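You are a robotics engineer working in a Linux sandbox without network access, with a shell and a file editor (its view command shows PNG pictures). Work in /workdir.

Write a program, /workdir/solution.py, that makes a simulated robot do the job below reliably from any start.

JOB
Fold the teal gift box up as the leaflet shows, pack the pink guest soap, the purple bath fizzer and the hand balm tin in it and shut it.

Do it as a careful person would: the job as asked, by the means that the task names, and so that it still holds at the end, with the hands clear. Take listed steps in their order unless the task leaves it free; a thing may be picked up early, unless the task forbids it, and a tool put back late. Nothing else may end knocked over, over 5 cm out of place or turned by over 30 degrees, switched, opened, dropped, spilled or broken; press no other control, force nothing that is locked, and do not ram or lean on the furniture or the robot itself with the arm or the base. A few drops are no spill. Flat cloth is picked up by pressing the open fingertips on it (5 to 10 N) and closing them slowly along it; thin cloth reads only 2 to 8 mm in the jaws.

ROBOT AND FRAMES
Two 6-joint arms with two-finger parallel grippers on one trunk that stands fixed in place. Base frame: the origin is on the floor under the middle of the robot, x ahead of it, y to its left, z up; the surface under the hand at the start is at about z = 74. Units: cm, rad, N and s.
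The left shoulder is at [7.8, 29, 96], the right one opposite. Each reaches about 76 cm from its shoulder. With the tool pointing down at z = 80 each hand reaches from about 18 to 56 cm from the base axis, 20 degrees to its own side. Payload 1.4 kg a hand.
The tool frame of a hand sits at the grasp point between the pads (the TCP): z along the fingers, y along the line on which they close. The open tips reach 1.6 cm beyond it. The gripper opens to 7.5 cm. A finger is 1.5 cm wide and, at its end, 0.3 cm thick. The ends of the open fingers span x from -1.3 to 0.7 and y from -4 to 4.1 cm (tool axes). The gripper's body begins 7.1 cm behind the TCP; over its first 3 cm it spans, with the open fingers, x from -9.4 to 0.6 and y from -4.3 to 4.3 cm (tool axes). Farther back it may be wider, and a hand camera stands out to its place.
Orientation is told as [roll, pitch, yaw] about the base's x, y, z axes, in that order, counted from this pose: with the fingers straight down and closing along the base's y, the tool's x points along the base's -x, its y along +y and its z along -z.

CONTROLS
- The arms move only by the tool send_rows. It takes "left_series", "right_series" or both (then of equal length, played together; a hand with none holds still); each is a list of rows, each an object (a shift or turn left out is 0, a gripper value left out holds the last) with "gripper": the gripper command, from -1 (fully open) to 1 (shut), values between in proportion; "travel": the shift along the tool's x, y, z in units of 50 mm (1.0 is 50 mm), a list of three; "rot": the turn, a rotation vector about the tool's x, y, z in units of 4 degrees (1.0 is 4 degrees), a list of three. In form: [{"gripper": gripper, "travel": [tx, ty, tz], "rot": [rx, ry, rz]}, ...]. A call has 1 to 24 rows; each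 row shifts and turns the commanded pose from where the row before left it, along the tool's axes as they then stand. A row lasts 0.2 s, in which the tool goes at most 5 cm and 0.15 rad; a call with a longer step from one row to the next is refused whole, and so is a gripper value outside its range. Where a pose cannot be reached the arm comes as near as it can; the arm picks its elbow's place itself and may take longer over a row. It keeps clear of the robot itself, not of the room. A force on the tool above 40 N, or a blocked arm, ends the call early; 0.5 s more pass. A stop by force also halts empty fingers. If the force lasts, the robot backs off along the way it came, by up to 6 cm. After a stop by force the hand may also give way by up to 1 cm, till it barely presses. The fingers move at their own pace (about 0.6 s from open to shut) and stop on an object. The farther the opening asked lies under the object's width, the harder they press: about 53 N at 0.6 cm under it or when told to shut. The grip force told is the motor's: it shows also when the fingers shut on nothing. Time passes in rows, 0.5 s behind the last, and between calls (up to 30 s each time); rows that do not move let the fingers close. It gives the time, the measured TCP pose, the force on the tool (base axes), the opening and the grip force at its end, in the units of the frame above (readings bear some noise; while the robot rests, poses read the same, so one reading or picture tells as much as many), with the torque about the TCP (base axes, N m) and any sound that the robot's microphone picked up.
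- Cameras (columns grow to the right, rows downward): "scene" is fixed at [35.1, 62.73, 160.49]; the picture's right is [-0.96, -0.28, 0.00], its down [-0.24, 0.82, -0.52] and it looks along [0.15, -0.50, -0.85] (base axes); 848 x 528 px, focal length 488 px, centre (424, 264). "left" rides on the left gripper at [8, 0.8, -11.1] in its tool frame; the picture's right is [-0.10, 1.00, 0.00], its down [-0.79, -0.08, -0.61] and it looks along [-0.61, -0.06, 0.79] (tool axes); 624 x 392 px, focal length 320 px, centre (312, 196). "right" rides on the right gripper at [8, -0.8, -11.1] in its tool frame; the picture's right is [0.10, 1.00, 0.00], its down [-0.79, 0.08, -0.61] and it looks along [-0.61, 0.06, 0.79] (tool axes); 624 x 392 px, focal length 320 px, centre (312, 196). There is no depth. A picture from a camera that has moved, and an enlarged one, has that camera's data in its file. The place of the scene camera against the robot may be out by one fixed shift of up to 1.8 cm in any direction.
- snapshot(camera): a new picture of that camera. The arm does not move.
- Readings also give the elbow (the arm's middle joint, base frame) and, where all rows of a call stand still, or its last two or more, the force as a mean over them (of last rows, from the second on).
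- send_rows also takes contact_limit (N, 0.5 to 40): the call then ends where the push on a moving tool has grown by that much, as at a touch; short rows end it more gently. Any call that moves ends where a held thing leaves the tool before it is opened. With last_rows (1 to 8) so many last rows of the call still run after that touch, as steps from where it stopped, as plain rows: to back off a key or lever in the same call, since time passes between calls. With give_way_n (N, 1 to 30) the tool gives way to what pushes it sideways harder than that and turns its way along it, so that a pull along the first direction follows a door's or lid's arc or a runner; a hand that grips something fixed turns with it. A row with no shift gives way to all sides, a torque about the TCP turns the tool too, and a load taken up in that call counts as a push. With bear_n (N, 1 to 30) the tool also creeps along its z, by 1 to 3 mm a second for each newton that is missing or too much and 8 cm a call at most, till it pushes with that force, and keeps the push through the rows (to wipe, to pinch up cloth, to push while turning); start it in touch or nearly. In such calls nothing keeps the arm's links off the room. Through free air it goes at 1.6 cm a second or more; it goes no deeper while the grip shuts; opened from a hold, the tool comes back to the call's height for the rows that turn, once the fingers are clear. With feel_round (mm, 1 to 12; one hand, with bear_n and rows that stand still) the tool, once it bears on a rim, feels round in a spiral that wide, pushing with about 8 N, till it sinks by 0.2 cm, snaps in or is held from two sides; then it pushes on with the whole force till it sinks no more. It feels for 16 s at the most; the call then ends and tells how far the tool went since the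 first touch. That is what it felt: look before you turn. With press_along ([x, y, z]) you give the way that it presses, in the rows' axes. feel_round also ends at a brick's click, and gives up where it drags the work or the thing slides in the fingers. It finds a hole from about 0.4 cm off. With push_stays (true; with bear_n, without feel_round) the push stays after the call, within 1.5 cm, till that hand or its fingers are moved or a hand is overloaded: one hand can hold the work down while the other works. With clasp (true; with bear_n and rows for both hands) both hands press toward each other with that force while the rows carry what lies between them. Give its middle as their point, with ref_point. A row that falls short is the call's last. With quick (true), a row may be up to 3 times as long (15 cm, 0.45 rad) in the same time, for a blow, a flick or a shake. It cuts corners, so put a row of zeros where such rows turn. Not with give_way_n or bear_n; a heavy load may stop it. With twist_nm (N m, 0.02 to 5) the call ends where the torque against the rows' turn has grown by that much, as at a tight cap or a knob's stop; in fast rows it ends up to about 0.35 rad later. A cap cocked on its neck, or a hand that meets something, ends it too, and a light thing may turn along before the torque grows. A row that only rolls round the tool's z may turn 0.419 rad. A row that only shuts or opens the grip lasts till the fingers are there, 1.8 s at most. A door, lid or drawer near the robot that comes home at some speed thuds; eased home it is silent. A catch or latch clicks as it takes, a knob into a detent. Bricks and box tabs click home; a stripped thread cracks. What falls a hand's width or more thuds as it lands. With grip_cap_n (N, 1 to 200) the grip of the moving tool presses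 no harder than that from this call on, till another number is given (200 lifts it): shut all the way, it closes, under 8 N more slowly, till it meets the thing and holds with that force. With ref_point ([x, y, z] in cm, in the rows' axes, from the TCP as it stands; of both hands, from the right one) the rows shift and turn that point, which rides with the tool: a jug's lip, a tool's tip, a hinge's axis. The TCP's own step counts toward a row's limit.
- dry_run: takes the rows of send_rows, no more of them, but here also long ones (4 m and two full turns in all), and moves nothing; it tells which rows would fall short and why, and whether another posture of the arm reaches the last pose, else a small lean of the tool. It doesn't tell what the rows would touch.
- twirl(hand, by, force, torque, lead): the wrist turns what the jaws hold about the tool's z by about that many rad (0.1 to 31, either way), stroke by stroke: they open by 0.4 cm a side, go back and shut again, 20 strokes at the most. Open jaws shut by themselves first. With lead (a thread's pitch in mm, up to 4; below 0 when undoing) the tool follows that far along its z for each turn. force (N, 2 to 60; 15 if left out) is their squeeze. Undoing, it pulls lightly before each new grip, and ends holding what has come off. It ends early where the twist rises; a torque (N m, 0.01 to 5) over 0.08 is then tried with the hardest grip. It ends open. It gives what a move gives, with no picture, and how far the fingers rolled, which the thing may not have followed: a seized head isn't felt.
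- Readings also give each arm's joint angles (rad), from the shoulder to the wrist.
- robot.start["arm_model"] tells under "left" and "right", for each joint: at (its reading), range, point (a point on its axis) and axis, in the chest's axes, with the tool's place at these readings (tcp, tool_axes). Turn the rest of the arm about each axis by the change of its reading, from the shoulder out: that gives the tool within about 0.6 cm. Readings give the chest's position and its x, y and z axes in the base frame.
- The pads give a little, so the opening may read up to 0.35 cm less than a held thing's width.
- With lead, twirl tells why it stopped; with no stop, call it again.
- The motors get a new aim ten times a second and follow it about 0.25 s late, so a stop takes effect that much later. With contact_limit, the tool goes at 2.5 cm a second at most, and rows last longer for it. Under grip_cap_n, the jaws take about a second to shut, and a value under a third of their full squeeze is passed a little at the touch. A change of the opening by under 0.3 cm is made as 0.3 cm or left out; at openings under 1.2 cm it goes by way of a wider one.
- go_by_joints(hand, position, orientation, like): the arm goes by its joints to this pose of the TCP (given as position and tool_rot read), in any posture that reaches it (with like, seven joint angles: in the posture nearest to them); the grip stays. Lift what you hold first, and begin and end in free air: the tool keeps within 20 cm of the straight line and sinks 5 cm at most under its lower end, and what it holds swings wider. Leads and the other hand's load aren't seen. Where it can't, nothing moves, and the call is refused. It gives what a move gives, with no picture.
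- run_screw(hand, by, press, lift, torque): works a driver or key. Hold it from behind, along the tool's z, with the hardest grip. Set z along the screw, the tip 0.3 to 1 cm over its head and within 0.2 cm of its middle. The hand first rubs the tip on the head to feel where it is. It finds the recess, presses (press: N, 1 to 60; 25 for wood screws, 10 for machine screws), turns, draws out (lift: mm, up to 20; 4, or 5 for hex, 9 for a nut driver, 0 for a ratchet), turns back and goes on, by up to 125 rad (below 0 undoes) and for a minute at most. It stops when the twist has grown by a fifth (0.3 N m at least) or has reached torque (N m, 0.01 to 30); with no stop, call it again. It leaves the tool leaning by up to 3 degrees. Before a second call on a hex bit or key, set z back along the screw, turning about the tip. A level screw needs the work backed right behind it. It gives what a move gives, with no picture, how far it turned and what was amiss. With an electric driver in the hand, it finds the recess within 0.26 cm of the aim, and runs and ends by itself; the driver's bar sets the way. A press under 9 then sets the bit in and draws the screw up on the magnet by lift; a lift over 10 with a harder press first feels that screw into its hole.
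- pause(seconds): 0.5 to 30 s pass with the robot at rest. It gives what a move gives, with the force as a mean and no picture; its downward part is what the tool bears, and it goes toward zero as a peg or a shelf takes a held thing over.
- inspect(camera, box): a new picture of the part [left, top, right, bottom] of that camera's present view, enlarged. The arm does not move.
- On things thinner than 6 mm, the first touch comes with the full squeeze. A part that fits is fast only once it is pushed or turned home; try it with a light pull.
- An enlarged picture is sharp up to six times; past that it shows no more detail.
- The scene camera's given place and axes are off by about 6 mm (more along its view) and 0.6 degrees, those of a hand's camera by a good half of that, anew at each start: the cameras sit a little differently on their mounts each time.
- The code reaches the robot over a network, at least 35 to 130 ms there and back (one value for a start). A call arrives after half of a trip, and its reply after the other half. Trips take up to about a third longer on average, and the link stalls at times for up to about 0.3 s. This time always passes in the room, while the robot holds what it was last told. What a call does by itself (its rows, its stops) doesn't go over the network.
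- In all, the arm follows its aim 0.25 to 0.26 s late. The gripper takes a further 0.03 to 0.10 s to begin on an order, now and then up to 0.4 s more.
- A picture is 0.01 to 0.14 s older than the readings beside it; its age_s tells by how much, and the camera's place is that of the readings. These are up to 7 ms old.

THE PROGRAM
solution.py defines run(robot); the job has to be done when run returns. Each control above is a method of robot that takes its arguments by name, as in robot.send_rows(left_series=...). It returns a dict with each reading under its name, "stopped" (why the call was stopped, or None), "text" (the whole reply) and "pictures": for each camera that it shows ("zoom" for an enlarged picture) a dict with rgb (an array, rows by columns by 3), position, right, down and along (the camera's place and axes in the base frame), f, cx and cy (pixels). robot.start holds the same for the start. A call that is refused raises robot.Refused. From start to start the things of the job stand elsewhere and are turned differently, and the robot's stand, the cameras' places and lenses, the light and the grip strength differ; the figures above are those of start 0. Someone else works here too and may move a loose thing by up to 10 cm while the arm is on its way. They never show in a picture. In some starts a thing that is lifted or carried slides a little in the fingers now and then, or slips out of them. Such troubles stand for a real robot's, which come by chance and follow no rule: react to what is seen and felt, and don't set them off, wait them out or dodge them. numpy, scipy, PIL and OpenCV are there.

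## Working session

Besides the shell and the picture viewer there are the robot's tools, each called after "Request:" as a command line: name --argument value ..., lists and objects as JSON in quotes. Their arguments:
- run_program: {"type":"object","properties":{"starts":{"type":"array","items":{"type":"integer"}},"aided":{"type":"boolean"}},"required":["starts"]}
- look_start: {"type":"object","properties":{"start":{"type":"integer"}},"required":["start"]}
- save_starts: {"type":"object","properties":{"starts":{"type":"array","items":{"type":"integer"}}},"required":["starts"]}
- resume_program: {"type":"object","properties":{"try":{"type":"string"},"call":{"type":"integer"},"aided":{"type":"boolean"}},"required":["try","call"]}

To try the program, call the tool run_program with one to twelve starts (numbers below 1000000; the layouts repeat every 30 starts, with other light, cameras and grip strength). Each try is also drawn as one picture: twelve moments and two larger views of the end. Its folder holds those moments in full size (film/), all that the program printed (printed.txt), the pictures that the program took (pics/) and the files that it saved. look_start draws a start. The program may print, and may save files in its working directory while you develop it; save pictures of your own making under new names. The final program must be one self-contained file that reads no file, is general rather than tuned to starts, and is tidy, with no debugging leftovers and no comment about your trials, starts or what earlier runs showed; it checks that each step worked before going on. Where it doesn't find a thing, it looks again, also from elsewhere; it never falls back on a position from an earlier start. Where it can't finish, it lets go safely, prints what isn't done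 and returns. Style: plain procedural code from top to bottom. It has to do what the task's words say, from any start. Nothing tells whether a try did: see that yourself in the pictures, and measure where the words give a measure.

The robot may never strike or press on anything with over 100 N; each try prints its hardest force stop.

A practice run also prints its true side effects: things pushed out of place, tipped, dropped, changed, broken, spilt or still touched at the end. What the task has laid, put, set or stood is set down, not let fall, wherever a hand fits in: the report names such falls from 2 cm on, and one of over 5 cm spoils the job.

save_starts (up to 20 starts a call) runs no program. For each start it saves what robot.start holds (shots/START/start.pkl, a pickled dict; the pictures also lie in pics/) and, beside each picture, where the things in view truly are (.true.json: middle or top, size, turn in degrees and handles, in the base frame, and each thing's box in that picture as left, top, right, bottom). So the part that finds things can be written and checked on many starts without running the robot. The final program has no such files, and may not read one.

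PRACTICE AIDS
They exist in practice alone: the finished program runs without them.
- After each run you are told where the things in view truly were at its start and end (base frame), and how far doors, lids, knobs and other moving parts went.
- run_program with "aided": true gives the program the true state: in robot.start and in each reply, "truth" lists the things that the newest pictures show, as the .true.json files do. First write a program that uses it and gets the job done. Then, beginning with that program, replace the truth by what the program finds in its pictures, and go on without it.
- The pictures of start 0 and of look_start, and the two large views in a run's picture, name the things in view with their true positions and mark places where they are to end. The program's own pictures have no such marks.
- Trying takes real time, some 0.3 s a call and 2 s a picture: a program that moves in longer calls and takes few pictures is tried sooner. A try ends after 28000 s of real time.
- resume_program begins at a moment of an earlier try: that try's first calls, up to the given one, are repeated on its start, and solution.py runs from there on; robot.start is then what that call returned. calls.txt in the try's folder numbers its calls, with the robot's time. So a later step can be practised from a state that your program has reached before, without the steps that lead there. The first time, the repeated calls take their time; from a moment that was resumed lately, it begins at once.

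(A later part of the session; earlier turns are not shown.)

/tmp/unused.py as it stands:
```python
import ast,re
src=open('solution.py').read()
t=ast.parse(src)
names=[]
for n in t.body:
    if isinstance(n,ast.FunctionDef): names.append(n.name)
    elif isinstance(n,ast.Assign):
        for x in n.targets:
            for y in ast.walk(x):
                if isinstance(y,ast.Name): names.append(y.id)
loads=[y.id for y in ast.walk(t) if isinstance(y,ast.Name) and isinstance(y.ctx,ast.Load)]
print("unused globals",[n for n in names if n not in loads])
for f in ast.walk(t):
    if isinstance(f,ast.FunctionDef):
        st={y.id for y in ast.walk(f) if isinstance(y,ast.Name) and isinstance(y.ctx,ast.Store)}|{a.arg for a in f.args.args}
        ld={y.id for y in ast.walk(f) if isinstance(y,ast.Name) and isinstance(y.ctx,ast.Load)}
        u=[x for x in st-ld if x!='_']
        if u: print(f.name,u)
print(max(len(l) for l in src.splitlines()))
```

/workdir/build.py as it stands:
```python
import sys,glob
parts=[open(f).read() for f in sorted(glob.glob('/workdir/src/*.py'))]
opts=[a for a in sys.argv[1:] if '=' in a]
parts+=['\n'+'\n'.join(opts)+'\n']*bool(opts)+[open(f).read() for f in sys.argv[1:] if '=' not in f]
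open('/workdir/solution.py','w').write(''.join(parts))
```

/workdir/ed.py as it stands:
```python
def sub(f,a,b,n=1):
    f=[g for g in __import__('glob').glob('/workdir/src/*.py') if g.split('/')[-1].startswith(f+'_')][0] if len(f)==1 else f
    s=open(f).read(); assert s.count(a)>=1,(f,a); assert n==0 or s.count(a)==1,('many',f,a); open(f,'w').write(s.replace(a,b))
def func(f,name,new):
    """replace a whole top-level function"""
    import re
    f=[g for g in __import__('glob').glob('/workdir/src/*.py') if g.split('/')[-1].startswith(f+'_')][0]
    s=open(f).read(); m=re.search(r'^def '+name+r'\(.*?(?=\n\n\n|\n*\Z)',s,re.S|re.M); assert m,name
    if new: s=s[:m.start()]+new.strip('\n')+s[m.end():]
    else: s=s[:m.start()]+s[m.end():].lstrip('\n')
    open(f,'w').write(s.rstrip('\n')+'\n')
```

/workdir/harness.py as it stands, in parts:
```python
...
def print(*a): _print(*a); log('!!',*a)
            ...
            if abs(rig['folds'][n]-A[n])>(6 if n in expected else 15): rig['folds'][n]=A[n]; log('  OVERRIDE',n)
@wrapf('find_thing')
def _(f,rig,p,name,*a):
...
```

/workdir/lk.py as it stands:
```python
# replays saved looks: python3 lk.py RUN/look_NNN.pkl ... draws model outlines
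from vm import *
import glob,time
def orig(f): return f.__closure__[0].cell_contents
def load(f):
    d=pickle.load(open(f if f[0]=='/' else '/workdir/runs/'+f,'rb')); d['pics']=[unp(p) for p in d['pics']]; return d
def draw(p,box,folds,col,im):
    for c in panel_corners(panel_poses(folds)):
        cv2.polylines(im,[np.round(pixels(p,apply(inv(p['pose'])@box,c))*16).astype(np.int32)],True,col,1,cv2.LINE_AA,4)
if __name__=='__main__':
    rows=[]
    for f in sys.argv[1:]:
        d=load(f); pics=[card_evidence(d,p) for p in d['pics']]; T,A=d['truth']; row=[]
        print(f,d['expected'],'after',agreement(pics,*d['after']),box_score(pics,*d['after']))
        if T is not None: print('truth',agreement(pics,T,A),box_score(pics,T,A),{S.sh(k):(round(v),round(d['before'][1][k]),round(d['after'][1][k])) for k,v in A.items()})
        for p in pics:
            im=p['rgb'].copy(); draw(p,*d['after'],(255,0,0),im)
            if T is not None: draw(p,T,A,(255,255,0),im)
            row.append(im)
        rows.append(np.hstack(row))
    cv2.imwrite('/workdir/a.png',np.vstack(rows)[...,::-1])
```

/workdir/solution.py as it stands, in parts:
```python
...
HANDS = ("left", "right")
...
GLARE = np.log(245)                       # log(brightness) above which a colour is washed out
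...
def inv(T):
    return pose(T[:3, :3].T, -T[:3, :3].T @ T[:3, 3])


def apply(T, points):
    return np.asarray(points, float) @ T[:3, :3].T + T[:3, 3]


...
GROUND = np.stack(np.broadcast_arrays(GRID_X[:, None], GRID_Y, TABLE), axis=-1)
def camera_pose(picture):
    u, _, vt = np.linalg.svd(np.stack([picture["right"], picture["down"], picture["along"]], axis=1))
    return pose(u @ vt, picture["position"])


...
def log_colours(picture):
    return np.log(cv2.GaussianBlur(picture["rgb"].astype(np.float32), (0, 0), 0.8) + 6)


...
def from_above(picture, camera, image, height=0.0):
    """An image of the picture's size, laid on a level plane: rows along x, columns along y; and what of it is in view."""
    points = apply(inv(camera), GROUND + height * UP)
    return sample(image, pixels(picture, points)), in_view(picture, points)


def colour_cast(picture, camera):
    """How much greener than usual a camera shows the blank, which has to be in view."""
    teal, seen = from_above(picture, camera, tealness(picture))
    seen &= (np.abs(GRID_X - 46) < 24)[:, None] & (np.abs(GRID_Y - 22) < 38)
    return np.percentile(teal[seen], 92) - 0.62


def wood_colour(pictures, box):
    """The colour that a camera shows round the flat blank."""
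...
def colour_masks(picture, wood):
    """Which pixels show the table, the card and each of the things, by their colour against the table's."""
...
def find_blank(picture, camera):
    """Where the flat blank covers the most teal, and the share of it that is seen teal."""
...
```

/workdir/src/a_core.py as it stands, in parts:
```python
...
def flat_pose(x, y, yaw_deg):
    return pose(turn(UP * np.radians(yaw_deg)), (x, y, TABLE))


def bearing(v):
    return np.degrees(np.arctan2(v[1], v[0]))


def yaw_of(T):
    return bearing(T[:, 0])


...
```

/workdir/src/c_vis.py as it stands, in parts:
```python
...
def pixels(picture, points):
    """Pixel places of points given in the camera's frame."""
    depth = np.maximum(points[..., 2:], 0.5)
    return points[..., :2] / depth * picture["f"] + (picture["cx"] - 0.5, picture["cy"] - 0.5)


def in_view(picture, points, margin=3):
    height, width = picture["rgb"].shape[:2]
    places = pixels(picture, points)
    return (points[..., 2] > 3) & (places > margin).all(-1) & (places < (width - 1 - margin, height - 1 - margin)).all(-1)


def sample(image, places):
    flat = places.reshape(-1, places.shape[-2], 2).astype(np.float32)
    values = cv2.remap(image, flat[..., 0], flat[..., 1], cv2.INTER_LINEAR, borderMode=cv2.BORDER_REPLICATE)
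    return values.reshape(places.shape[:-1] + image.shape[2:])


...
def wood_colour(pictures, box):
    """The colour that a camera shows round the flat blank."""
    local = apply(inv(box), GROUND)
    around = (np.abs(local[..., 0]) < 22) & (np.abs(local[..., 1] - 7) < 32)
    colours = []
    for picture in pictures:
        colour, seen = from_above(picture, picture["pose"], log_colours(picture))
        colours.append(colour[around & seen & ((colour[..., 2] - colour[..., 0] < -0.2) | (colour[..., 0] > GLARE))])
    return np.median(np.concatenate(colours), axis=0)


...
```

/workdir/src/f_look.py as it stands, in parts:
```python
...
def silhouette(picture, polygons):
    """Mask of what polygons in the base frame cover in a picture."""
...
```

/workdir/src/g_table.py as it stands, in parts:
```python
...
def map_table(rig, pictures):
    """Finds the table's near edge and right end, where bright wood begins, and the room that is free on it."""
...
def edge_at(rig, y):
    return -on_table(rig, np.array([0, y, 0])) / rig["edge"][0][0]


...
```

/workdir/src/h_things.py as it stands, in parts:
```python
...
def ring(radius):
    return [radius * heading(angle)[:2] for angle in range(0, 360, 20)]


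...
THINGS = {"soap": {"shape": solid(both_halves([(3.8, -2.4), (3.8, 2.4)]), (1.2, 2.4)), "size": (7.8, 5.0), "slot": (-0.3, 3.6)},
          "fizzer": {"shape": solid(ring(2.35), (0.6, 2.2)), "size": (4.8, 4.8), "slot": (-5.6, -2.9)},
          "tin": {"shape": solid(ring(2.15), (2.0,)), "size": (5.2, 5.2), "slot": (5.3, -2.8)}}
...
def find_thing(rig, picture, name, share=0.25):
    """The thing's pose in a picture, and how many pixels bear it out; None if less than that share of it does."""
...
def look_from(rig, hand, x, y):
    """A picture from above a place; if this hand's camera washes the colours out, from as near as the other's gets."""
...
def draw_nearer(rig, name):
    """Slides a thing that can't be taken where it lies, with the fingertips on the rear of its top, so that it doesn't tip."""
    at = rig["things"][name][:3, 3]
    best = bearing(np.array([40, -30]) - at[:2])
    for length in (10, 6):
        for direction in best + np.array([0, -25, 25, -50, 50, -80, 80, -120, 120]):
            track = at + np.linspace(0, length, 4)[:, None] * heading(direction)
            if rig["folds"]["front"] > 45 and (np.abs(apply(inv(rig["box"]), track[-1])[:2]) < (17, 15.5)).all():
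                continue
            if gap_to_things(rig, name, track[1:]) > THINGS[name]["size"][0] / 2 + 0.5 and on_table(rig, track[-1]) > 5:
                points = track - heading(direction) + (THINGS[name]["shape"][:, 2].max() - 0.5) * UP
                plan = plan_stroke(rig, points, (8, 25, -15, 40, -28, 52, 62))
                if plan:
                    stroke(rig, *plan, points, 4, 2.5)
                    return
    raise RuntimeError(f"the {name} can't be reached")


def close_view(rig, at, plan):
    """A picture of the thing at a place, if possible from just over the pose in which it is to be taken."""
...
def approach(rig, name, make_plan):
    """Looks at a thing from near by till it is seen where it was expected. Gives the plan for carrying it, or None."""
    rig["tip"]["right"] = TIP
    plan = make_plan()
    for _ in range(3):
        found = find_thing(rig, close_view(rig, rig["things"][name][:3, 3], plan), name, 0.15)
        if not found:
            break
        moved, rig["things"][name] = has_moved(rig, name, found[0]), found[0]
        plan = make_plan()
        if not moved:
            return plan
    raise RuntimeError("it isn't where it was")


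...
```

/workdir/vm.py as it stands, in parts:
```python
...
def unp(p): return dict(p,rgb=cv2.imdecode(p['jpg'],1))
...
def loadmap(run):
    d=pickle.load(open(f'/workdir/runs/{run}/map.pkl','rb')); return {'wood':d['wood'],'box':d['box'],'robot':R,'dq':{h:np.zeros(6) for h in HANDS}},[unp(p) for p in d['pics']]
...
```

View /workdir/a.png

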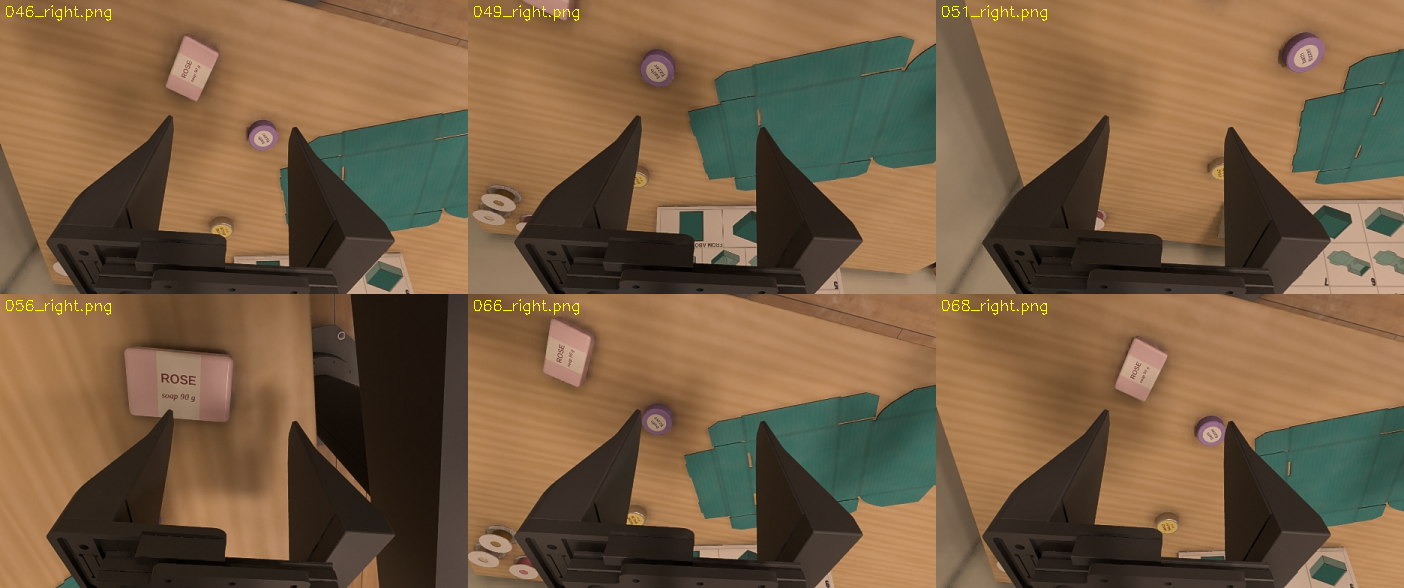

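```bash
cd /workdir && ls *.py /tmp/*.py | tr '\n' ' '; cat > /tmp/t.py <<'E'
import sys; sys.path.insert(0,'/workdir')
from solution import *
np.set_printoptions(precision=3,suppress=True)
def P(n): return {'rgb':cv2.imread(f'/workdir/runs/116_start429/pics/{n}_right.png')[...,::-1].copy()}
p=P('046'); c=log_colours(p); wood=np.median(c[(c[...,2]-c[...,0]<-.2)&(c[...,0]>4.6)],0); print(wood)
def rgp(p,x,y):
    r,g,b=np.median((log_colours(p)-wood)[y-3:y+4,x-3:x+4].reshape(-1,3),0); b-=r; g=g-r-b/3; return np.array([r,g,b,b-2*g])
for n,pts in (('046',{'pink':(266,58),'pink2':(248,118),'band':(275,90),'wood':(150,100),'shadow':(290,110),'fizz':(350,166)}),('056',{'pink':(187,120),'pink2':(288,130),'band':(240,92),'wood':(100,100),'shadow':(320,230)})):
    for k,v in pts.items(): print(n,k,rgp(P(n),*v))
rows=[]
for n in ('046','056','071'):
    p=P(n); m=colour_masks(p,wood); im=p['rgb'].copy(); im[m['table']]//=2; im[m['soap']]=(255,0,255); im[m['fizzer']]=(0,0,255); im[m['tin']]=(255,255,0); rows.append(cv2.resize(im,(468,294)))
cv2.imwrite('/workdir/a.png',np.hstack(rows)[...,::-1])
E
python3 /tmp/t.py
```

```text
/tmp/clean_078.py /tmp/e.py /tmp/e1.py /tmp/glare.py /tmp/p1.py /tmp/t.py /tmp/t1.py /tmp/unused.py build.py clear.py d2.py d3.py d4.py design.py dev.py ed.py exp.py exp_lid.py exph.py exph_old.py grid.py harness.py kin1.py kin2.py kin3.py kk.py lidstat.py light.py lk.py lkall.py mock.py mont.py plat.py rect.py rect2.py rp.py shape.py solution.py stiff.py t.py tips.py tt.py verify.py vm.py [5.141 4.841 4.444]
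046 pink [ 0.039 -0.087  0.305  0.479]
046 pink2 [ 0.09  -0.095  0.3    0.489]
046 band [ 0.185 -0.005  0.371  0.382]
046 wood [-0.143 -0.001 -0.03  -0.029]
046 shadow [-0.2   -0.016 -0.028  0.003]
046 fizz [-0.466 -0.252  0.489  0.993]
056 pink [-0.056 -0.087  0.265  0.439]
056 pink2 [-0.003 -0.089  0.294  0.472]
056 band [-0.019  0.011  0.319  0.297]
056 wood [-0.041  0.007 -0.053 -0.066]
056 shadow [-0.344 -0.011  0.008  0.031]
```

View /workdir/a.png

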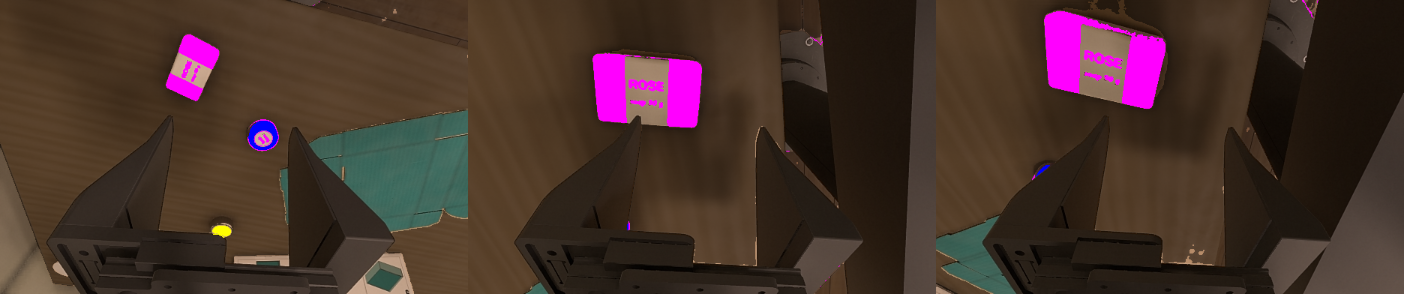

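```bash
cd /workdir && cat runs/116_start429/pics/046_right.json | cut -c1-400; echo; cat > /tmp/wood.py <<'E'
import sys,glob,json; sys.path.insert(0,'/workdir')
from solution import *
np.set_printoptions(precision=2,suppress=True)
def load(f):
    p=json.load(open(f[:-3]+'json')); p['rgb']=cv2.imread(f)[...,::-1].copy(); p['pose']=camera_pose(p); return p
def survey_pics(d,h): return [load(f) for f in sorted(glob.glob(f'{d}/pics/0*_{h}.png'))[1:8]]
def blank(d):
    p=load(sorted(glob.glob(f'{d}/pics/0*_scene.png'))[0]); p['cast']=colour_cast(p,p['pose']); return find_blank(p,p['pose'])[0]
def ref(ps,box):
    local=apply(inv(box),GROUND); around=(np.abs(local[...,0])<22)&(np.abs(local[...,1]-7)<32); cs=[]
    for p in ps:
        c=log_colours(p); c[150:]=np.nan; c,seen=from_above(p,p['pose'],c); cs.append(c[around&seen&((c[...,2]-c[...,0]<-.2)|(c[...,0]>GLARE))])
    return np.median(np.concatenate(cs),0),len(np.concatenate(cs))
def rgb2(d): r,g,b=d; return np.array([r,g-r-(b-r)/3,b-r])
if __name__=='__main__':
    for d in sorted(sum((glob.glob(f'/workdir/runs/{a}*') for a in sys.argv[1:]),[])):
        box=blank(d); s=''
        for h in HANDS:
            ps=survey_pics(d,h); r,n=ref(ps,box); e=rgb2(wood_colour(ps,box)-r)
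            if abs(e[0])>.1 or abs(e[1])>.008 or abs(e[2])>.025 or n<2000: s+=f' {h} {rgb2(r)} n{n} err {np.round(e.astype(float),3).tolist()}'
        if s: print(d.split('/')[-1],s)
E
python3 /tmp/wood.py 116 115 101 100
```

```text
{"position": [18.17, -20.75, 109.24], "right": [-0.1063, 0.9933, -0.0441], "down": [0.8247, 0.1129, 0.5541], "along": [0.5555, 0.0225, -0.8312], "f": 319.9, "cx": 312.0, "cy": 196.0, "age_s": 0.047}

100_start211  right [ 5.24 -0.   -0.45] n5113 err [-0.071, 0.01, -0.01]
100_start213  right [ 5.05  0.01 -0.35] n4189 err [0.068, 0.008, 0.019]
100_start216  left [ 5.16 -0.01 -0.42] n3987 err [-0.019, 0.003, -0.029] right [ 5.28  0.   -0.38] n3944 err [-0.068, -0.004, -0.028]
100_start222  right [ 5.23 -0.03 -0.42] n3440 err [-0.096, -0.003, -0.048]
100_start225  left [ 4.89 -0.03 -0.49] n4247 err [-0.076, 0.014, 0.044] right [ 5.09 -0.05 -0.59] n4835 err [-0.133, 0.009, -0.01]
100_start227  right [ 5.21  0.01 -0.4 ] n3918 err [-0.047, -0.002, -0.047]
100_start230  left [ 5.06  0.   -0.41] n5231 err [0.144, 0.021, 0.009] right [ 5.18  0.   -0.4 ] n5749 err [0.037, 0.019, 0.017]
101_start247  right [ 5.16 -0.01 -0.41] n3596 err [-0.323, -0.001, -0.109]
101_start250  left [ 5.04 -0.02 -0.55] n4452 err [-0.103, -0.005, 0.006] right [ 5.33 -0.04 -0.57] n3863 err [-0.6, -0.003, 0.153]
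101_start251  left [ 5.41  0.01 -0.45] n3737 err [-0.074, 0.006, -0.033] right [ 5.56  0.05 -0.17] n3645 err [-0.004, 0.025, -0.086]
115_start251  left [ 5.41  0.01 -0.45] n3758 err [-0.072, 0.005, -0.034] right [ 5.56  0.05 -0.16] n3642 err [-0.004, 0.027, -0.089]
115_start314  right [ 5.24  0.01 -0.4 ] n4433 err [-0.056, 0.008, -0.045]
115_start318  right [ 5.14  0.   -0.37] n4475 err [-0.05, 0.001, -0.047]
115_start326  right [ 5.36 -0.01 -0.36] n3573 err [-0.081, 0.003, -0.033]
115_start327  left [ 5.04 -0.06 -0.54] n4672 err [-0.019, 0.021, -0.008]
115_start350  right [ 5.32 -0.03 -0.45] n5390 err [-0.076, -0.004, -0.026]
116_start420  left [ 5.21 -0.   -0.52] n5338 err [-0.075, 0.012, 0.003] right [ 5.23 -0.05 -0.56] n5457 err [-0.497, -0.037, 0.036]
116_start421  left [ 5.   -0.02 -0.5 ] n3879 err [-0.004, 0.017, -0.022] right [ 5.19 -0.03 -0.59] n3664 err [-1.054, 0.027, 0.285]
116_start423  right [ 4.92 -0.   -0.27] n3376 err [0.088, 0.013, 0.008]
116_start425  right [ 5.34  0.01 -0.39] n4600 err [-0.051, 0.002, -0.029]
116_start426  right [ 5.11 -0.01 -0.36] n4389 err [-0.039, 0.003, -0.029]
116_start428  right [ 5.12 -0.   -0.49] n4519 err [-0.198, 0.01, -0.054]
116_start429  right [ 5.2  -0.07 -0.66] n4662 err [-0.63, 0.023, 0.186]
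```

```bash
cd /workdir && cat > /tmp/e.py <<'E'
from ed import *
sub('c','''    """The colour that a camera shows round the flat blank."""''','''    """The colour that a hand's camera shows round the flat blank, in the part of its pictures above the fingers."""''')
sub('c','''        colour, seen = from_above(picture, picture["pose"], log_colours(picture))
        colours.append''','''        upper = dict(picture, rgb=picture["rgb"][:int(0.75 * picture["cy"])])
        colour, seen = from_above(upper, upper["pose"], log_colours(upper))
        colours.append''')
sub('h','''        found = find_thing(rig, close_view(rig, rig["things"][name][:3, 3], plan), name, 0.15)
''','''        at = rig["things"][name][:3, 3]
        found = (find_thing(rig, close_view(rig, at, plan), name, 0.15)
                 or find_thing(rig, look_from(rig, "right", max(at[0] - 12, 25), at[1]), name))
''')
E
PYTHONPATH=. python3 /tmp/e.py; python3 build.py harness.py; cat > /tmp/t.py <<'E'
import sys; sys.path.insert(0,'/workdir')
from lk import *
from multiprocessing import Pool
np.set_printoptions(precision=2)
ft=orig(S.find_thing) if orig(S.find_thing).__name__=='find_thing' else S.find_thing.__closure__[1].cell_contents
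def one(run):
    cv2.setNumThreads(1)
    try: rig,ps=loadmap(run)
    except Exception as e: return []
    old=dict(rig['wood']); new={h:wood_colour([p for p in ps[:-2] if p['hand']==h],rig['box']) for h in HANDS}; out=[]
    S.D['misfits']=[0]; E=[]
    for w in (old,new): rig['wood']=w; S.map_table(rig,ps); E.append((edge_at(rig,0),bearing(rig['edge'][0]),(rig['room']>6).sum()))
    out.append((run,'edge',np.array(E)))
    for f in sorted(glob.glob(f'/workdir/runs/{run}/thing_*.pkl')):
        d=pickle.load(open(f,'rb')); p=unp(d['pic'])
        for n in THINGS:
            r=[ft(dict(d,wood=w),p,n,.15) for w in (old,new)]
            r=[x and np.r_[x[0][:2,3],yaw_of(x[0]),x[1]/silhouette(p,[apply(x[0],THINGS[n]['shape'])]).sum()] for x in r]
            out.append((run+f[-8:-4],n,r))
    return out
runs=[d.split('/')[-2] for d in sorted(glob.glob('/workdir/runs/*/map.pkl')) if d.split('/')[-2]>'072']
R=sum(Pool(8).map(one,runs),[]); pickle.dump(R,open('/tmp/R.pkl','wb')); print(len(runs),len(R))
for a,n,r in R:
    if n=='edge':
        if abs(r[0,0]-r[1,0])>1 or abs(r[0,1]-r[1,1])>2 or abs(r[1,2]/r[0,2]-1)>.15: print(a,r.round(1).tolist())
    elif (r[0] is None)!=(r[1] is None): 
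        if max(x[3] for x in r if x is not None)>.25: print(a,n,r)
    elif r[0] is not None and (np.abs(r[0]-r[1])[:2].max()>.5 or r[1][3]<r[0][3]-.15): print(a,n,r)
for n in THINGS: print(n,[np.percentile([r[k][3] for a,m,r in R if m==n and r[0] is not None and r[1] is not None],[1,5,25,50]) for k in (0,1)])
E
timeout 560 python3 /tmp/t.py 2>&1 | tail -40 | cut -c1-200
```

```text
58 2554
074_start74_038 soap [array([ 43.9 , -13.28,  20.  ,   0.64]), array([ 43.93, -13.3 ,  20.  ,   0.47])]
075_start61_404 tin [array([ 46.43, -30.15,   0.  ,   0.69]), array([ 45.83, -30.3 ,   0.  ,   0.63])]
079_start122_039 tin [array([53.25, -7.2 ,  0.  ,  0.31]), array([54.  , -7.  ,  0.  ,  0.47])]
082_start28_041 tin [array([63.25,  9.2 ,  0.  ,  0.36]), array([63.85,  9.2 ,  0.  ,  0.49])]
082_start28_053 tin [array([63.9 , 10.33,  0.  ,  0.51]), array([64.42, 10.62,  0.  ,  0.68])]
094_start50_097 soap [array([ 62.4 , -17.47,  94.  ,   0.75]), array([ 62.92, -17.55,  90.  ,   0.67])]
094_start50_111 soap [array([ 54.93, -23.05, 107.  ,   0.27]), array([ 55.  , -24.2 , 102.  ,   0.24])]
111_start251 [[26.3, -1.0, 36953.0], [25.8, -2.0, 46045.0]]
115_start251 [[25.8, -1.5, 38744.0], [25.8, -1.5, 45874.0]]
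115_start325_065 soap [array([ 37.88, -39.1 ,  90.  ,   0.93]), array([ 36.45, -37.68,   0.  ,   0.93])]
115_start326_366 soap [array([ 38.85, -26.05,  50.  ,   0.67]), array([ 38.85, -26.1 ,  50.  ,   0.51])]
soap [array([0.22, 0.38, 0.62, 0.66]), array([0.23, 0.39, 0.59, 0.63])]
fizzer [array([0.34, 0.4 , 0.54, 0.61]), array([0.33, 0.39, 0.52, 0.59])]
tin [array([0.28, 0.45, 0.79, 0.9 ]), array([0.31, 0.5 , 0.81, 0.92])]
```

```bash
cd /workdir && cat > /tmp/t2.py <<'E'
import sys; sys.path.insert(0,'/workdir')
from lk import *
from multiprocessing import Pool
np.set_printoptions(precision=3)
R=pickle.load(open('/tmp/R.pkl','rb')); F={(a,n):r[1] for a,n,r in R if n!='edge' and r[0] is not None and r[1] is not None and r[0][3]>.5}
PT={'pink':('soap',[(s*u,v,2.4) for s in(-1,1) for u in(2.2,2.7,3.1) for v in(-1.5,-.5,.5,1.5)]),'band':('soap',[(u,v,2.4) for u in(-1,0,1) for v in(-1.9,-1.6,1.6,1.9)]),
 'fizz':('fizzer',[(*r,2.2) for r in ring(1.9)]),'tin':('tin',[(*r,2) for r in ring(1.8)]),'table':('soap',[(*r,0) for r in ring(6.5)])}
def one(run):
    cv2.setNumThreads(1)
    try: rig,ps=loadmap(run)
    except Exception as e: return []
    new={h:wood_colour([p for p in ps[:-2] if p['hand']==h],rig['box']) for h in HANDS}; out=[]
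    for f in sorted(glob.glob(f'/workdir/runs/{run}/thing_*.pkl')):
        d=pickle.load(open(f,'rb')); p=unp(d['pic']); c=log_colours(p)-new[p['hand']]
        for k,(n,pts) in PT.items():
            x=F.get((run+f[-8:-4],n))
            if x is None: continue
            P=apply(inv(p['pose'])@flat_pose(*x[:3]),pts)
            if not in_view(p,P).all(): continue
            r,g,b=sample(c,pixels(p,P)).T; b=b-r; g=g-r-b/3; out.append((k,run+f[-8:-4],np.median([r,g,b,b-2*g,g-.42*b],1)))
    return out
runs=[d.split('/')[-2] for d in sorted(glob.glob('/workdir/runs/*/map.pkl')) if d.split('/')[-2]>'072']
O=sum(Pool(8).map(one,runs),[])
for k in PT:
    A=np.array([v for kk,_,v in O if kk==k]); print(k,len(A))
    for i,n in enumerate(('red','green','blue','purple','tinness')):
        if n!='tinness' or k in('tin','table'): print('  ',n,np.percentile(A[:,i],[0,1,5,50,95,99,100]))
E
timeout 560 python3 /tmp/t2.py 2>&1 | tail -40 | cut -c1-200
```

```text
pink 545
   red [-0.779 -0.179 -0.025  0.147  0.32   0.381  0.446]
   green [-0.098 -0.089 -0.084 -0.07  -0.05  -0.042 -0.037]
   blue [0.169 0.201 0.227 0.289 0.362 0.371 0.378]
   purple [0.344 0.359 0.368 0.427 0.481 0.485 0.491]
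band 552
   red [-0.779 -0.453 -0.085  0.156  0.341  0.406  0.476]
   green [-0.053 -0.04  -0.015  0.008  0.026  0.032  0.036]
   blue [0.175 0.217 0.25  0.32  0.393 0.408 0.413]
   purple [0.178 0.214 0.246 0.309 0.367 0.395 0.418]
fizz 488
   red [-0.649 -0.496 -0.391 -0.132  0.057  0.116  0.196]
   green [-0.211 -0.209 -0.201 -0.18  -0.155 -0.145 -0.13 ]
   blue [0.427 0.43  0.447 0.52  0.59  0.601 0.61 ]
   purple [0.701 0.753 0.789 0.884 0.944 0.971 0.985]
tin 596
   red [-0.566 -0.197 -0.067  0.131  0.328  0.382  0.427]
   green [0.076 0.081 0.091 0.114 0.133 0.141 0.148]
   blue [-0.329 -0.284 -0.254 -0.147 -0.027  0.022  0.067]
   purple [-0.584 -0.535 -0.499 -0.375 -0.224 -0.186 -0.091]
   tinness [0.051 0.091 0.109 0.176 0.23  0.245 0.267]
table 433
   red [-1.504 -1.421 -1.359 -0.077  0.15   0.219  0.293]
   green [-0.008 -0.006 -0.003  0.015  0.419  0.435  0.447]
   blue [-0.153 -0.099 -0.068  0.017  1.016  1.059  1.099]
   purple [-0.156 -0.1   -0.072 -0.001  0.215  0.23   0.248]
   tinness [-0.068 -0.048 -0.035  0.004  0.031  0.042  0.066]
```

```bash
cd /workdir && python3 build.py && python3 /tmp/unused.py && cp solution.py old/clean_117.py && rm -rf old/src_117 && cp -r src old/src_117 && grep -c "harness\|pickle\|truth" solution.py
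```

```text
unused globals ['run']
139
0
```

Request:
run_program --starts '[429,430,431,432,433,434,435,436,437,438,439]'

```text
start 429: the program ran to its end; ended at 898 s after 434 calls; force stops 0; side effects: none; picture: runs/117_start429/film.png
truly, at the start (base frame, cm): teal gift box middle [48.1, 11.8, 74.1], turned 18.0 degrees; pink guest soap middle [27.8, -25.7, 75.2], turned 158.0 degrees; teal gift box inside top [48.0, 12.0, 74.3], turned 18.0 degrees; purple bath fizzer middle [37.7, -14.0, 75.1], turned -139.0 degrees; hand balm tin middle [62.2, -19.1, 75.0], turned -160.0 degrees; teal gift box left side middle [36.4, 8.0, 74.1], turned to 0.0 degrees (shut 90.0, open 0.0); teal gift box left back ear middle [33.1, 18.2, 74.1], turned to 0.0 degrees (shut 90.0, open 0.0); teal gift box left front ear middle [39.7, -2.2, 74.1], turned to -0.0 degrees (shut 90.0, open 0.0); teal gift box left lid wing middle [30.8, 28.8, 74.1], turned to 0.0 degrees (shut 90.0, open 0.0); teal gift box back wall middle [44.7, 22.1, 74.1], turned to -0.0 degrees (shut 90.0, open 0.0); teal gift box front wall middle [51.4, 1.5, 74.1], turned to -0.0 degrees (shut 90.0, open 0.0); teal gift box wall top middle [52.4, -1.3, 74.1], turned to -0.0 degrees (shut 90.0, open 0.0); teal gift box inner wall middle [53.3, -4.1, 74.1], turned to -0.0 degrees (shut 90.0, open 0.0); teal gift box lid middle [41.6, 31.9, 74.1], turned to 0.0 degrees (shut 90.0, open 0.0); teal gift box right side middle [59.8, 15.6, 74.1], turned to 0.0 degrees (shut 90.0, open 0.0); teal gift box right back ear middle [56.5, 25.9, 74.1], turned to 0.0 degrees (shut 90.0, open 0.0)
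truly, at the end (base frame, cm): teal gift box left lid wing middle [32.4, -6.6, 77.1], turned to 98.6 degrees (shut 90.0, open 0.0); teal gift box left side middle [31.6, -7.1, 76.8], turned to 89.7 degrees (shut 90.0, open 0.0); teal gift box lid middle [41.2, -6.0, 79.1], turned to 94.7 degrees (shut 90.0, open 0.0); teal gift box left back ear middle [34.2, 0.9, 76.8], turned to 89.5 degrees (shut 90.0, open 0.0); teal gift box wall top middle [41.6, -14.5, 79.4], turned to 91.4 degrees (shut 90.0, open 0.0); teal gift box inner wall middle [41.6, -14.1, 76.8], turned to 87.8 degrees (shut 90.0, open 0.0); teal gift box lid flap middle [41.5, -13.7, 76.6], turned to 85.1 degrees (shut 90.0, open 0.0); teal gift box front wall middle [41.6, -14.8, 76.8], turned to 89.5 degrees (shut 90.0, open 0.0); teal gift box back wall middle [40.9, 1.6, 76.8], turned to 87.8 degrees (shut 90.0, open 0.0); teal gift box right side middle [50.9, -6.3, 76.8], turned to 90.0 degrees (shut 90.0, open 0.0)
truly, parts that move: teal gift box left side turns from 90 (shut) to 0 (open) degrees: 0 at the start, 0 to 161.7 on the way, 89.7 at the end; teal gift box left back ear turns from 90 (shut) to 0 (open) degrees: 0 at the start, -78.9 to 160.2 on the way, 89.5 at the end; teal gift box left front ear turns from 90 (shut) to 0 (open) degrees: -0 at the start, -78.9 to 148 on the way, 89.6 at the end; teal gift box left lid wing turns from 90 (shut) to 0 (open) degrees: 0 at the start, 0 to 172 on the way, 98.6 at the end; teal gift box back wall turns from 90 (shut) to 0 (open) degrees: -0 at the start, -1 to 90.5 on the way, 87.8 at the end; teal gift box front wall turns from 90 (shut) to 0 (open) degrees: -0 at the start, -1.8 to 90.5 on the way, 89.5 at the end; teal gift box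 wall top turns from 90 (shut) to 0 (open) degrees: -0 at the start, -0.1 to 98.2 on the way, 91.4 at the end; teal gift box inner wall turns from 90 (shut) to 0 (open) degrees: -0 at the start, -0 to 103.4 on the way, 87.8 at the end
The box is folded, packed and shut.

start 430: the program ran to its end; ended at 921 s after 433 calls; force stops 0; side effects: none; picture: runs/117_start430/film.png
truly, at the start (base frame, cm): teal gift box middle [40.6, 21.3, 74.1], turned 10.0 degrees; pink guest soap middle [43.9, -3.6, 75.2], turned 65.0 degrees; teal gift box inside top [40.6, 21.5, 74.3], turned 10.0 degrees; purple bath fizzer middle [33.0, -14.0, 75.1], turned -59.0 degrees; hand balm tin middle [49.2, -19.0, 75.0], turned 65.0 degrees; teal gift box left side middle [28.5, 19.2, 74.1], turned to 0.0 degrees (shut 90.0, open 0.0); teal gift box front wall middle [42.5, 10.7, 74.1], turned to -0.0 degrees (shut 90.0, open 0.0); teal gift box left front ear middle [30.4, 8.6, 74.1], turned to -0.0 degrees (shut 90.0, open 0.0); teal gift box wall top middle [43.0, 7.7, 74.1], turned to -0.0 degrees (shut 90.0, open 0.0); teal gift box back wall middle [38.8, 32.0, 74.1], turned to -0.0 degrees (shut 90.0, open 0.0); teal gift box left back ear middle [26.7, 29.8, 74.1], turned to 0.0 degrees (shut 90.0, open 0.0); teal gift box inner wall middle [43.5, 4.8, 74.1], turned to -0.0 degrees (shut 90.0, open 0.0); teal gift box right side middle [52.8, 23.5, 74.1], turned to 0.0 degrees (shut 90.0, open 0.0); teal gift box right front ear middle [54.6, 12.9, 74.1], turned to -0.0 degrees (shut 90.0, open 0.0); teal gift box right back ear middle [50.9, 34.1, 74.1], turned to 0.0 degrees (shut 90.0, open 0.0); teal gift box lid middle [37.0, 42.2, 74.1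], turned to 0.0 degrees (shut 90.0, open 0.0)
truly, at the end (base frame, cm): teal gift box left lid wing middle [31.4, -7.0, 77.1], turned to 98.6 degrees (shut 90.0, open 0.0); teal gift box left side middle [30.6, -7.5, 76.8], turned to 89.7 degrees (shut 90.0, open 0.0); teal gift box lid middle [40.3, -6.6, 79.1], turned to 94.5 degrees (shut 90.0, open 0.0); teal gift box left back ear middle [33.4, 0.4, 76.8], turned to 89.5 degrees (shut 90.0, open 0.0); teal gift box wall top middle [40.4, -15.1, 79.4], turned to 93.6 degrees (shut 90.0, open 0.0); teal gift box inner wall middle [40.4, -14.8, 76.8], turned to 85.7 degrees (shut 90.0, open 0.0); teal gift box lid flap middle [40.4, -14.3, 76.6], turned to 85.2 degrees (shut 90.0, open 0.0); teal gift box front wall middle [40.5, -15.5, 76.8], turned to 89.5 degrees (shut 90.0, open 0.0); teal gift box back wall middle [40.1, 1.0, 76.8], turned to 87.8 degrees (shut 90.0, open 0.0); teal gift box right side middle [49.9, -7.1, 76.8], turned to 90.2 degrees (shut 90.0, open 0.0)
truly, parts that move: teal gift box left side turns from 90 (shut) to 0 (open) degrees: 0 at the start, 0 to 161.7 on the way, 89.7 at the end; teal gift box front wall turns from 90 (shut) to 0 (open) degrees: -0 at the start, -1.1 to 90.5 on the way, 89.5 at the end; teal gift box left front ear turns from 90 (shut) to 0 (open) degrees: -0 at the start, -78.9 to 147.9 on the way, 89.6 at the end; teal gift box wall top turns from 90 (shut) to 0 (open) degrees: -0 at the start, -0 to 97.5 on the way, 93.6 at the end; teal gift box back wall turns from 90 (shut) to 0 (open) degrees: -0 at the start, -1.4 to 90.5 on the way, 87.8 at the end; teal gift box left back ear turns from 90 (shut) to 0 (open) degrees: 0 at the start, -78.9 to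 159.8 on the way, 89.5 at the end; teal gift box inner wall turns from 90 (shut) to 0 (open) degrees: -0 at the start, -0 to 108 on the way, 85.7 at the end; teal gift box right side turns from 90 (shut) to 0 (open) degrees: 0 at the start, 0 to 161.6 on the way, 90.2 at the end
The box is folded, packed and shut.

start 431: the program ran to its end; ended at 901 s after 432 calls; force stops 0; side effects: none; picture: runs/117_start431/film.png
truly, at the start (base frame, cm): teal gift box middle [52.6, 13.5, 74.1], turned 10.0 degrees; pink guest soap middle [30.8, -21.1, 75.2], turned 98.0 degrees; teal gift box inside top [52.6, 13.7, 74.3], turned 10.0 degrees; purple bath fizzer middle [42.1, -9.0, 75.1], turned -127.0 degrees; hand balm tin middle [39.8, -30.5, 75.0], turned -10.0 degrees; teal gift box left side middle [40.5, 11.3, 74.1], turned to 0.0 degrees (shut 90.0, open 0.0); teal gift box left front ear middle [42.5, 0.8, 74.1], turned to -0.0 degrees (shut 90.0, open 0.0); teal gift box left back ear middle [38.6, 21.9, 74.1], turned to 0.0 degrees (shut 90.0, open 0.0); teal gift box front wall middle [54.6, 2.9, 74.1], turned to -0.0 degrees (shut 90.0, open 0.0); teal gift box back wall middle [50.7, 24.2, 74.1], turned to -0.0 degrees (shut 90.0, open 0.0); teal gift box wall top middle [55.1, 0.0, 74.1], turned to -0.0 degrees (shut 90.0, open 0.0); teal gift box left lid wing middle [37.7, 32.6, 74.1], turned to 0.0 degrees (shut 90.0, open 0.0); teal gift box inner wall middle [55.6, -2.9, 74.1], turned to -0.0 degrees (shut 90.0, open 0.0); teal gift box lid middle [48.8, 34.3, 74.1], turned to 0.0 degrees (shut 90.0, open 0.0); teal gift box right side middle [64.7, 15.8, 74.1], turned to 0.0 degrees (shut 90.0, open 0.0); teal gift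 box right front ear middle [66.7, 5.2, 74.1], turned to -0.0 degrees (shut 90.0, open 0.0)
truly, at the end (base frame, cm): teal gift box left lid wing middle [31.1, -6.3, 77.1], turned to 98.7 degrees (shut 90.0, open 0.0); teal gift box left side middle [30.3, -6.8, 76.8], turned to 89.7 degrees (shut 90.0, open 0.0); teal gift box lid middle [39.9, -5.6, 79.1], turned to 94.6 degrees (shut 90.0, open 0.0); teal gift box left back ear middle [32.8, 1.2, 76.8], turned to 89.5 degrees (shut 90.0, open 0.0); teal gift box wall top middle [40.5, -14.1, 79.4], turned to 93.7 degrees (shut 90.0, open 0.0); teal gift box inner wall middle [40.4, -13.7, 76.8], turned to 85.6 degrees (shut 90.0, open 0.0); teal gift box lid flap middle [40.4, -13.3, 76.6], turned to 85.1 degrees (shut 90.0, open 0.0); teal gift box front wall middle [40.5, -14.4, 76.8], turned to 89.5 degrees (shut 90.0, open 0.0); teal gift box back wall middle [39.5, 2.0, 76.8], turned to 87.8 degrees (shut 90.0, open 0.0); teal gift box right side middle [49.6, -5.7, 76.8], turned to 89.9 degrees (shut 90.0, open 0.0)
truly, parts that move: teal gift box left side turns from 90 (shut) to 0 (open) degrees: 0 at the start, 0 to 161.7 on the way, 89.7 at the end; teal gift box left front ear turns from 90 (shut) to 0 (open) degrees: -0 at the start, -78.9 to 144.3 on the way, 89.6 at the end; teal gift box left back ear turns from 90 (shut) to 0 (open) degrees: 0 at the start, -78.9 to 158.3 on the way, 89.5 at the end; teal gift box front wall turns from 90 (shut) to 0 (open) degrees: -0 at the start, -2 to 90.5 on the way, 89.5 at the end; teal gift box back wall turns from 90 (shut) to 0 (open) degrees: -0 at the start, -1.7 to 90.5 on the way, 87.8 at the end; teal gift box wall top turns from 90 (shut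) to 0 (open) degrees: -0 at the start, -0 to 97.5 on the way, 93.7 at the end; teal gift box left lid wing turns from 90 (shut) to 0 (open) degrees: 0 at the start, 0 to 172 on the way, 98.7 at the end; teal gift box inner wall turns from 90 (shut) to 0 (open) degrees: -0 at the start, -0 to 108.1 on the way, 85.6 at the end
The box is folded, packed and shut.

start 432: the program ran to its end; ended at 918 s after 445 calls; force stops 0; side effects: none; picture: runs/117_start432/film.png
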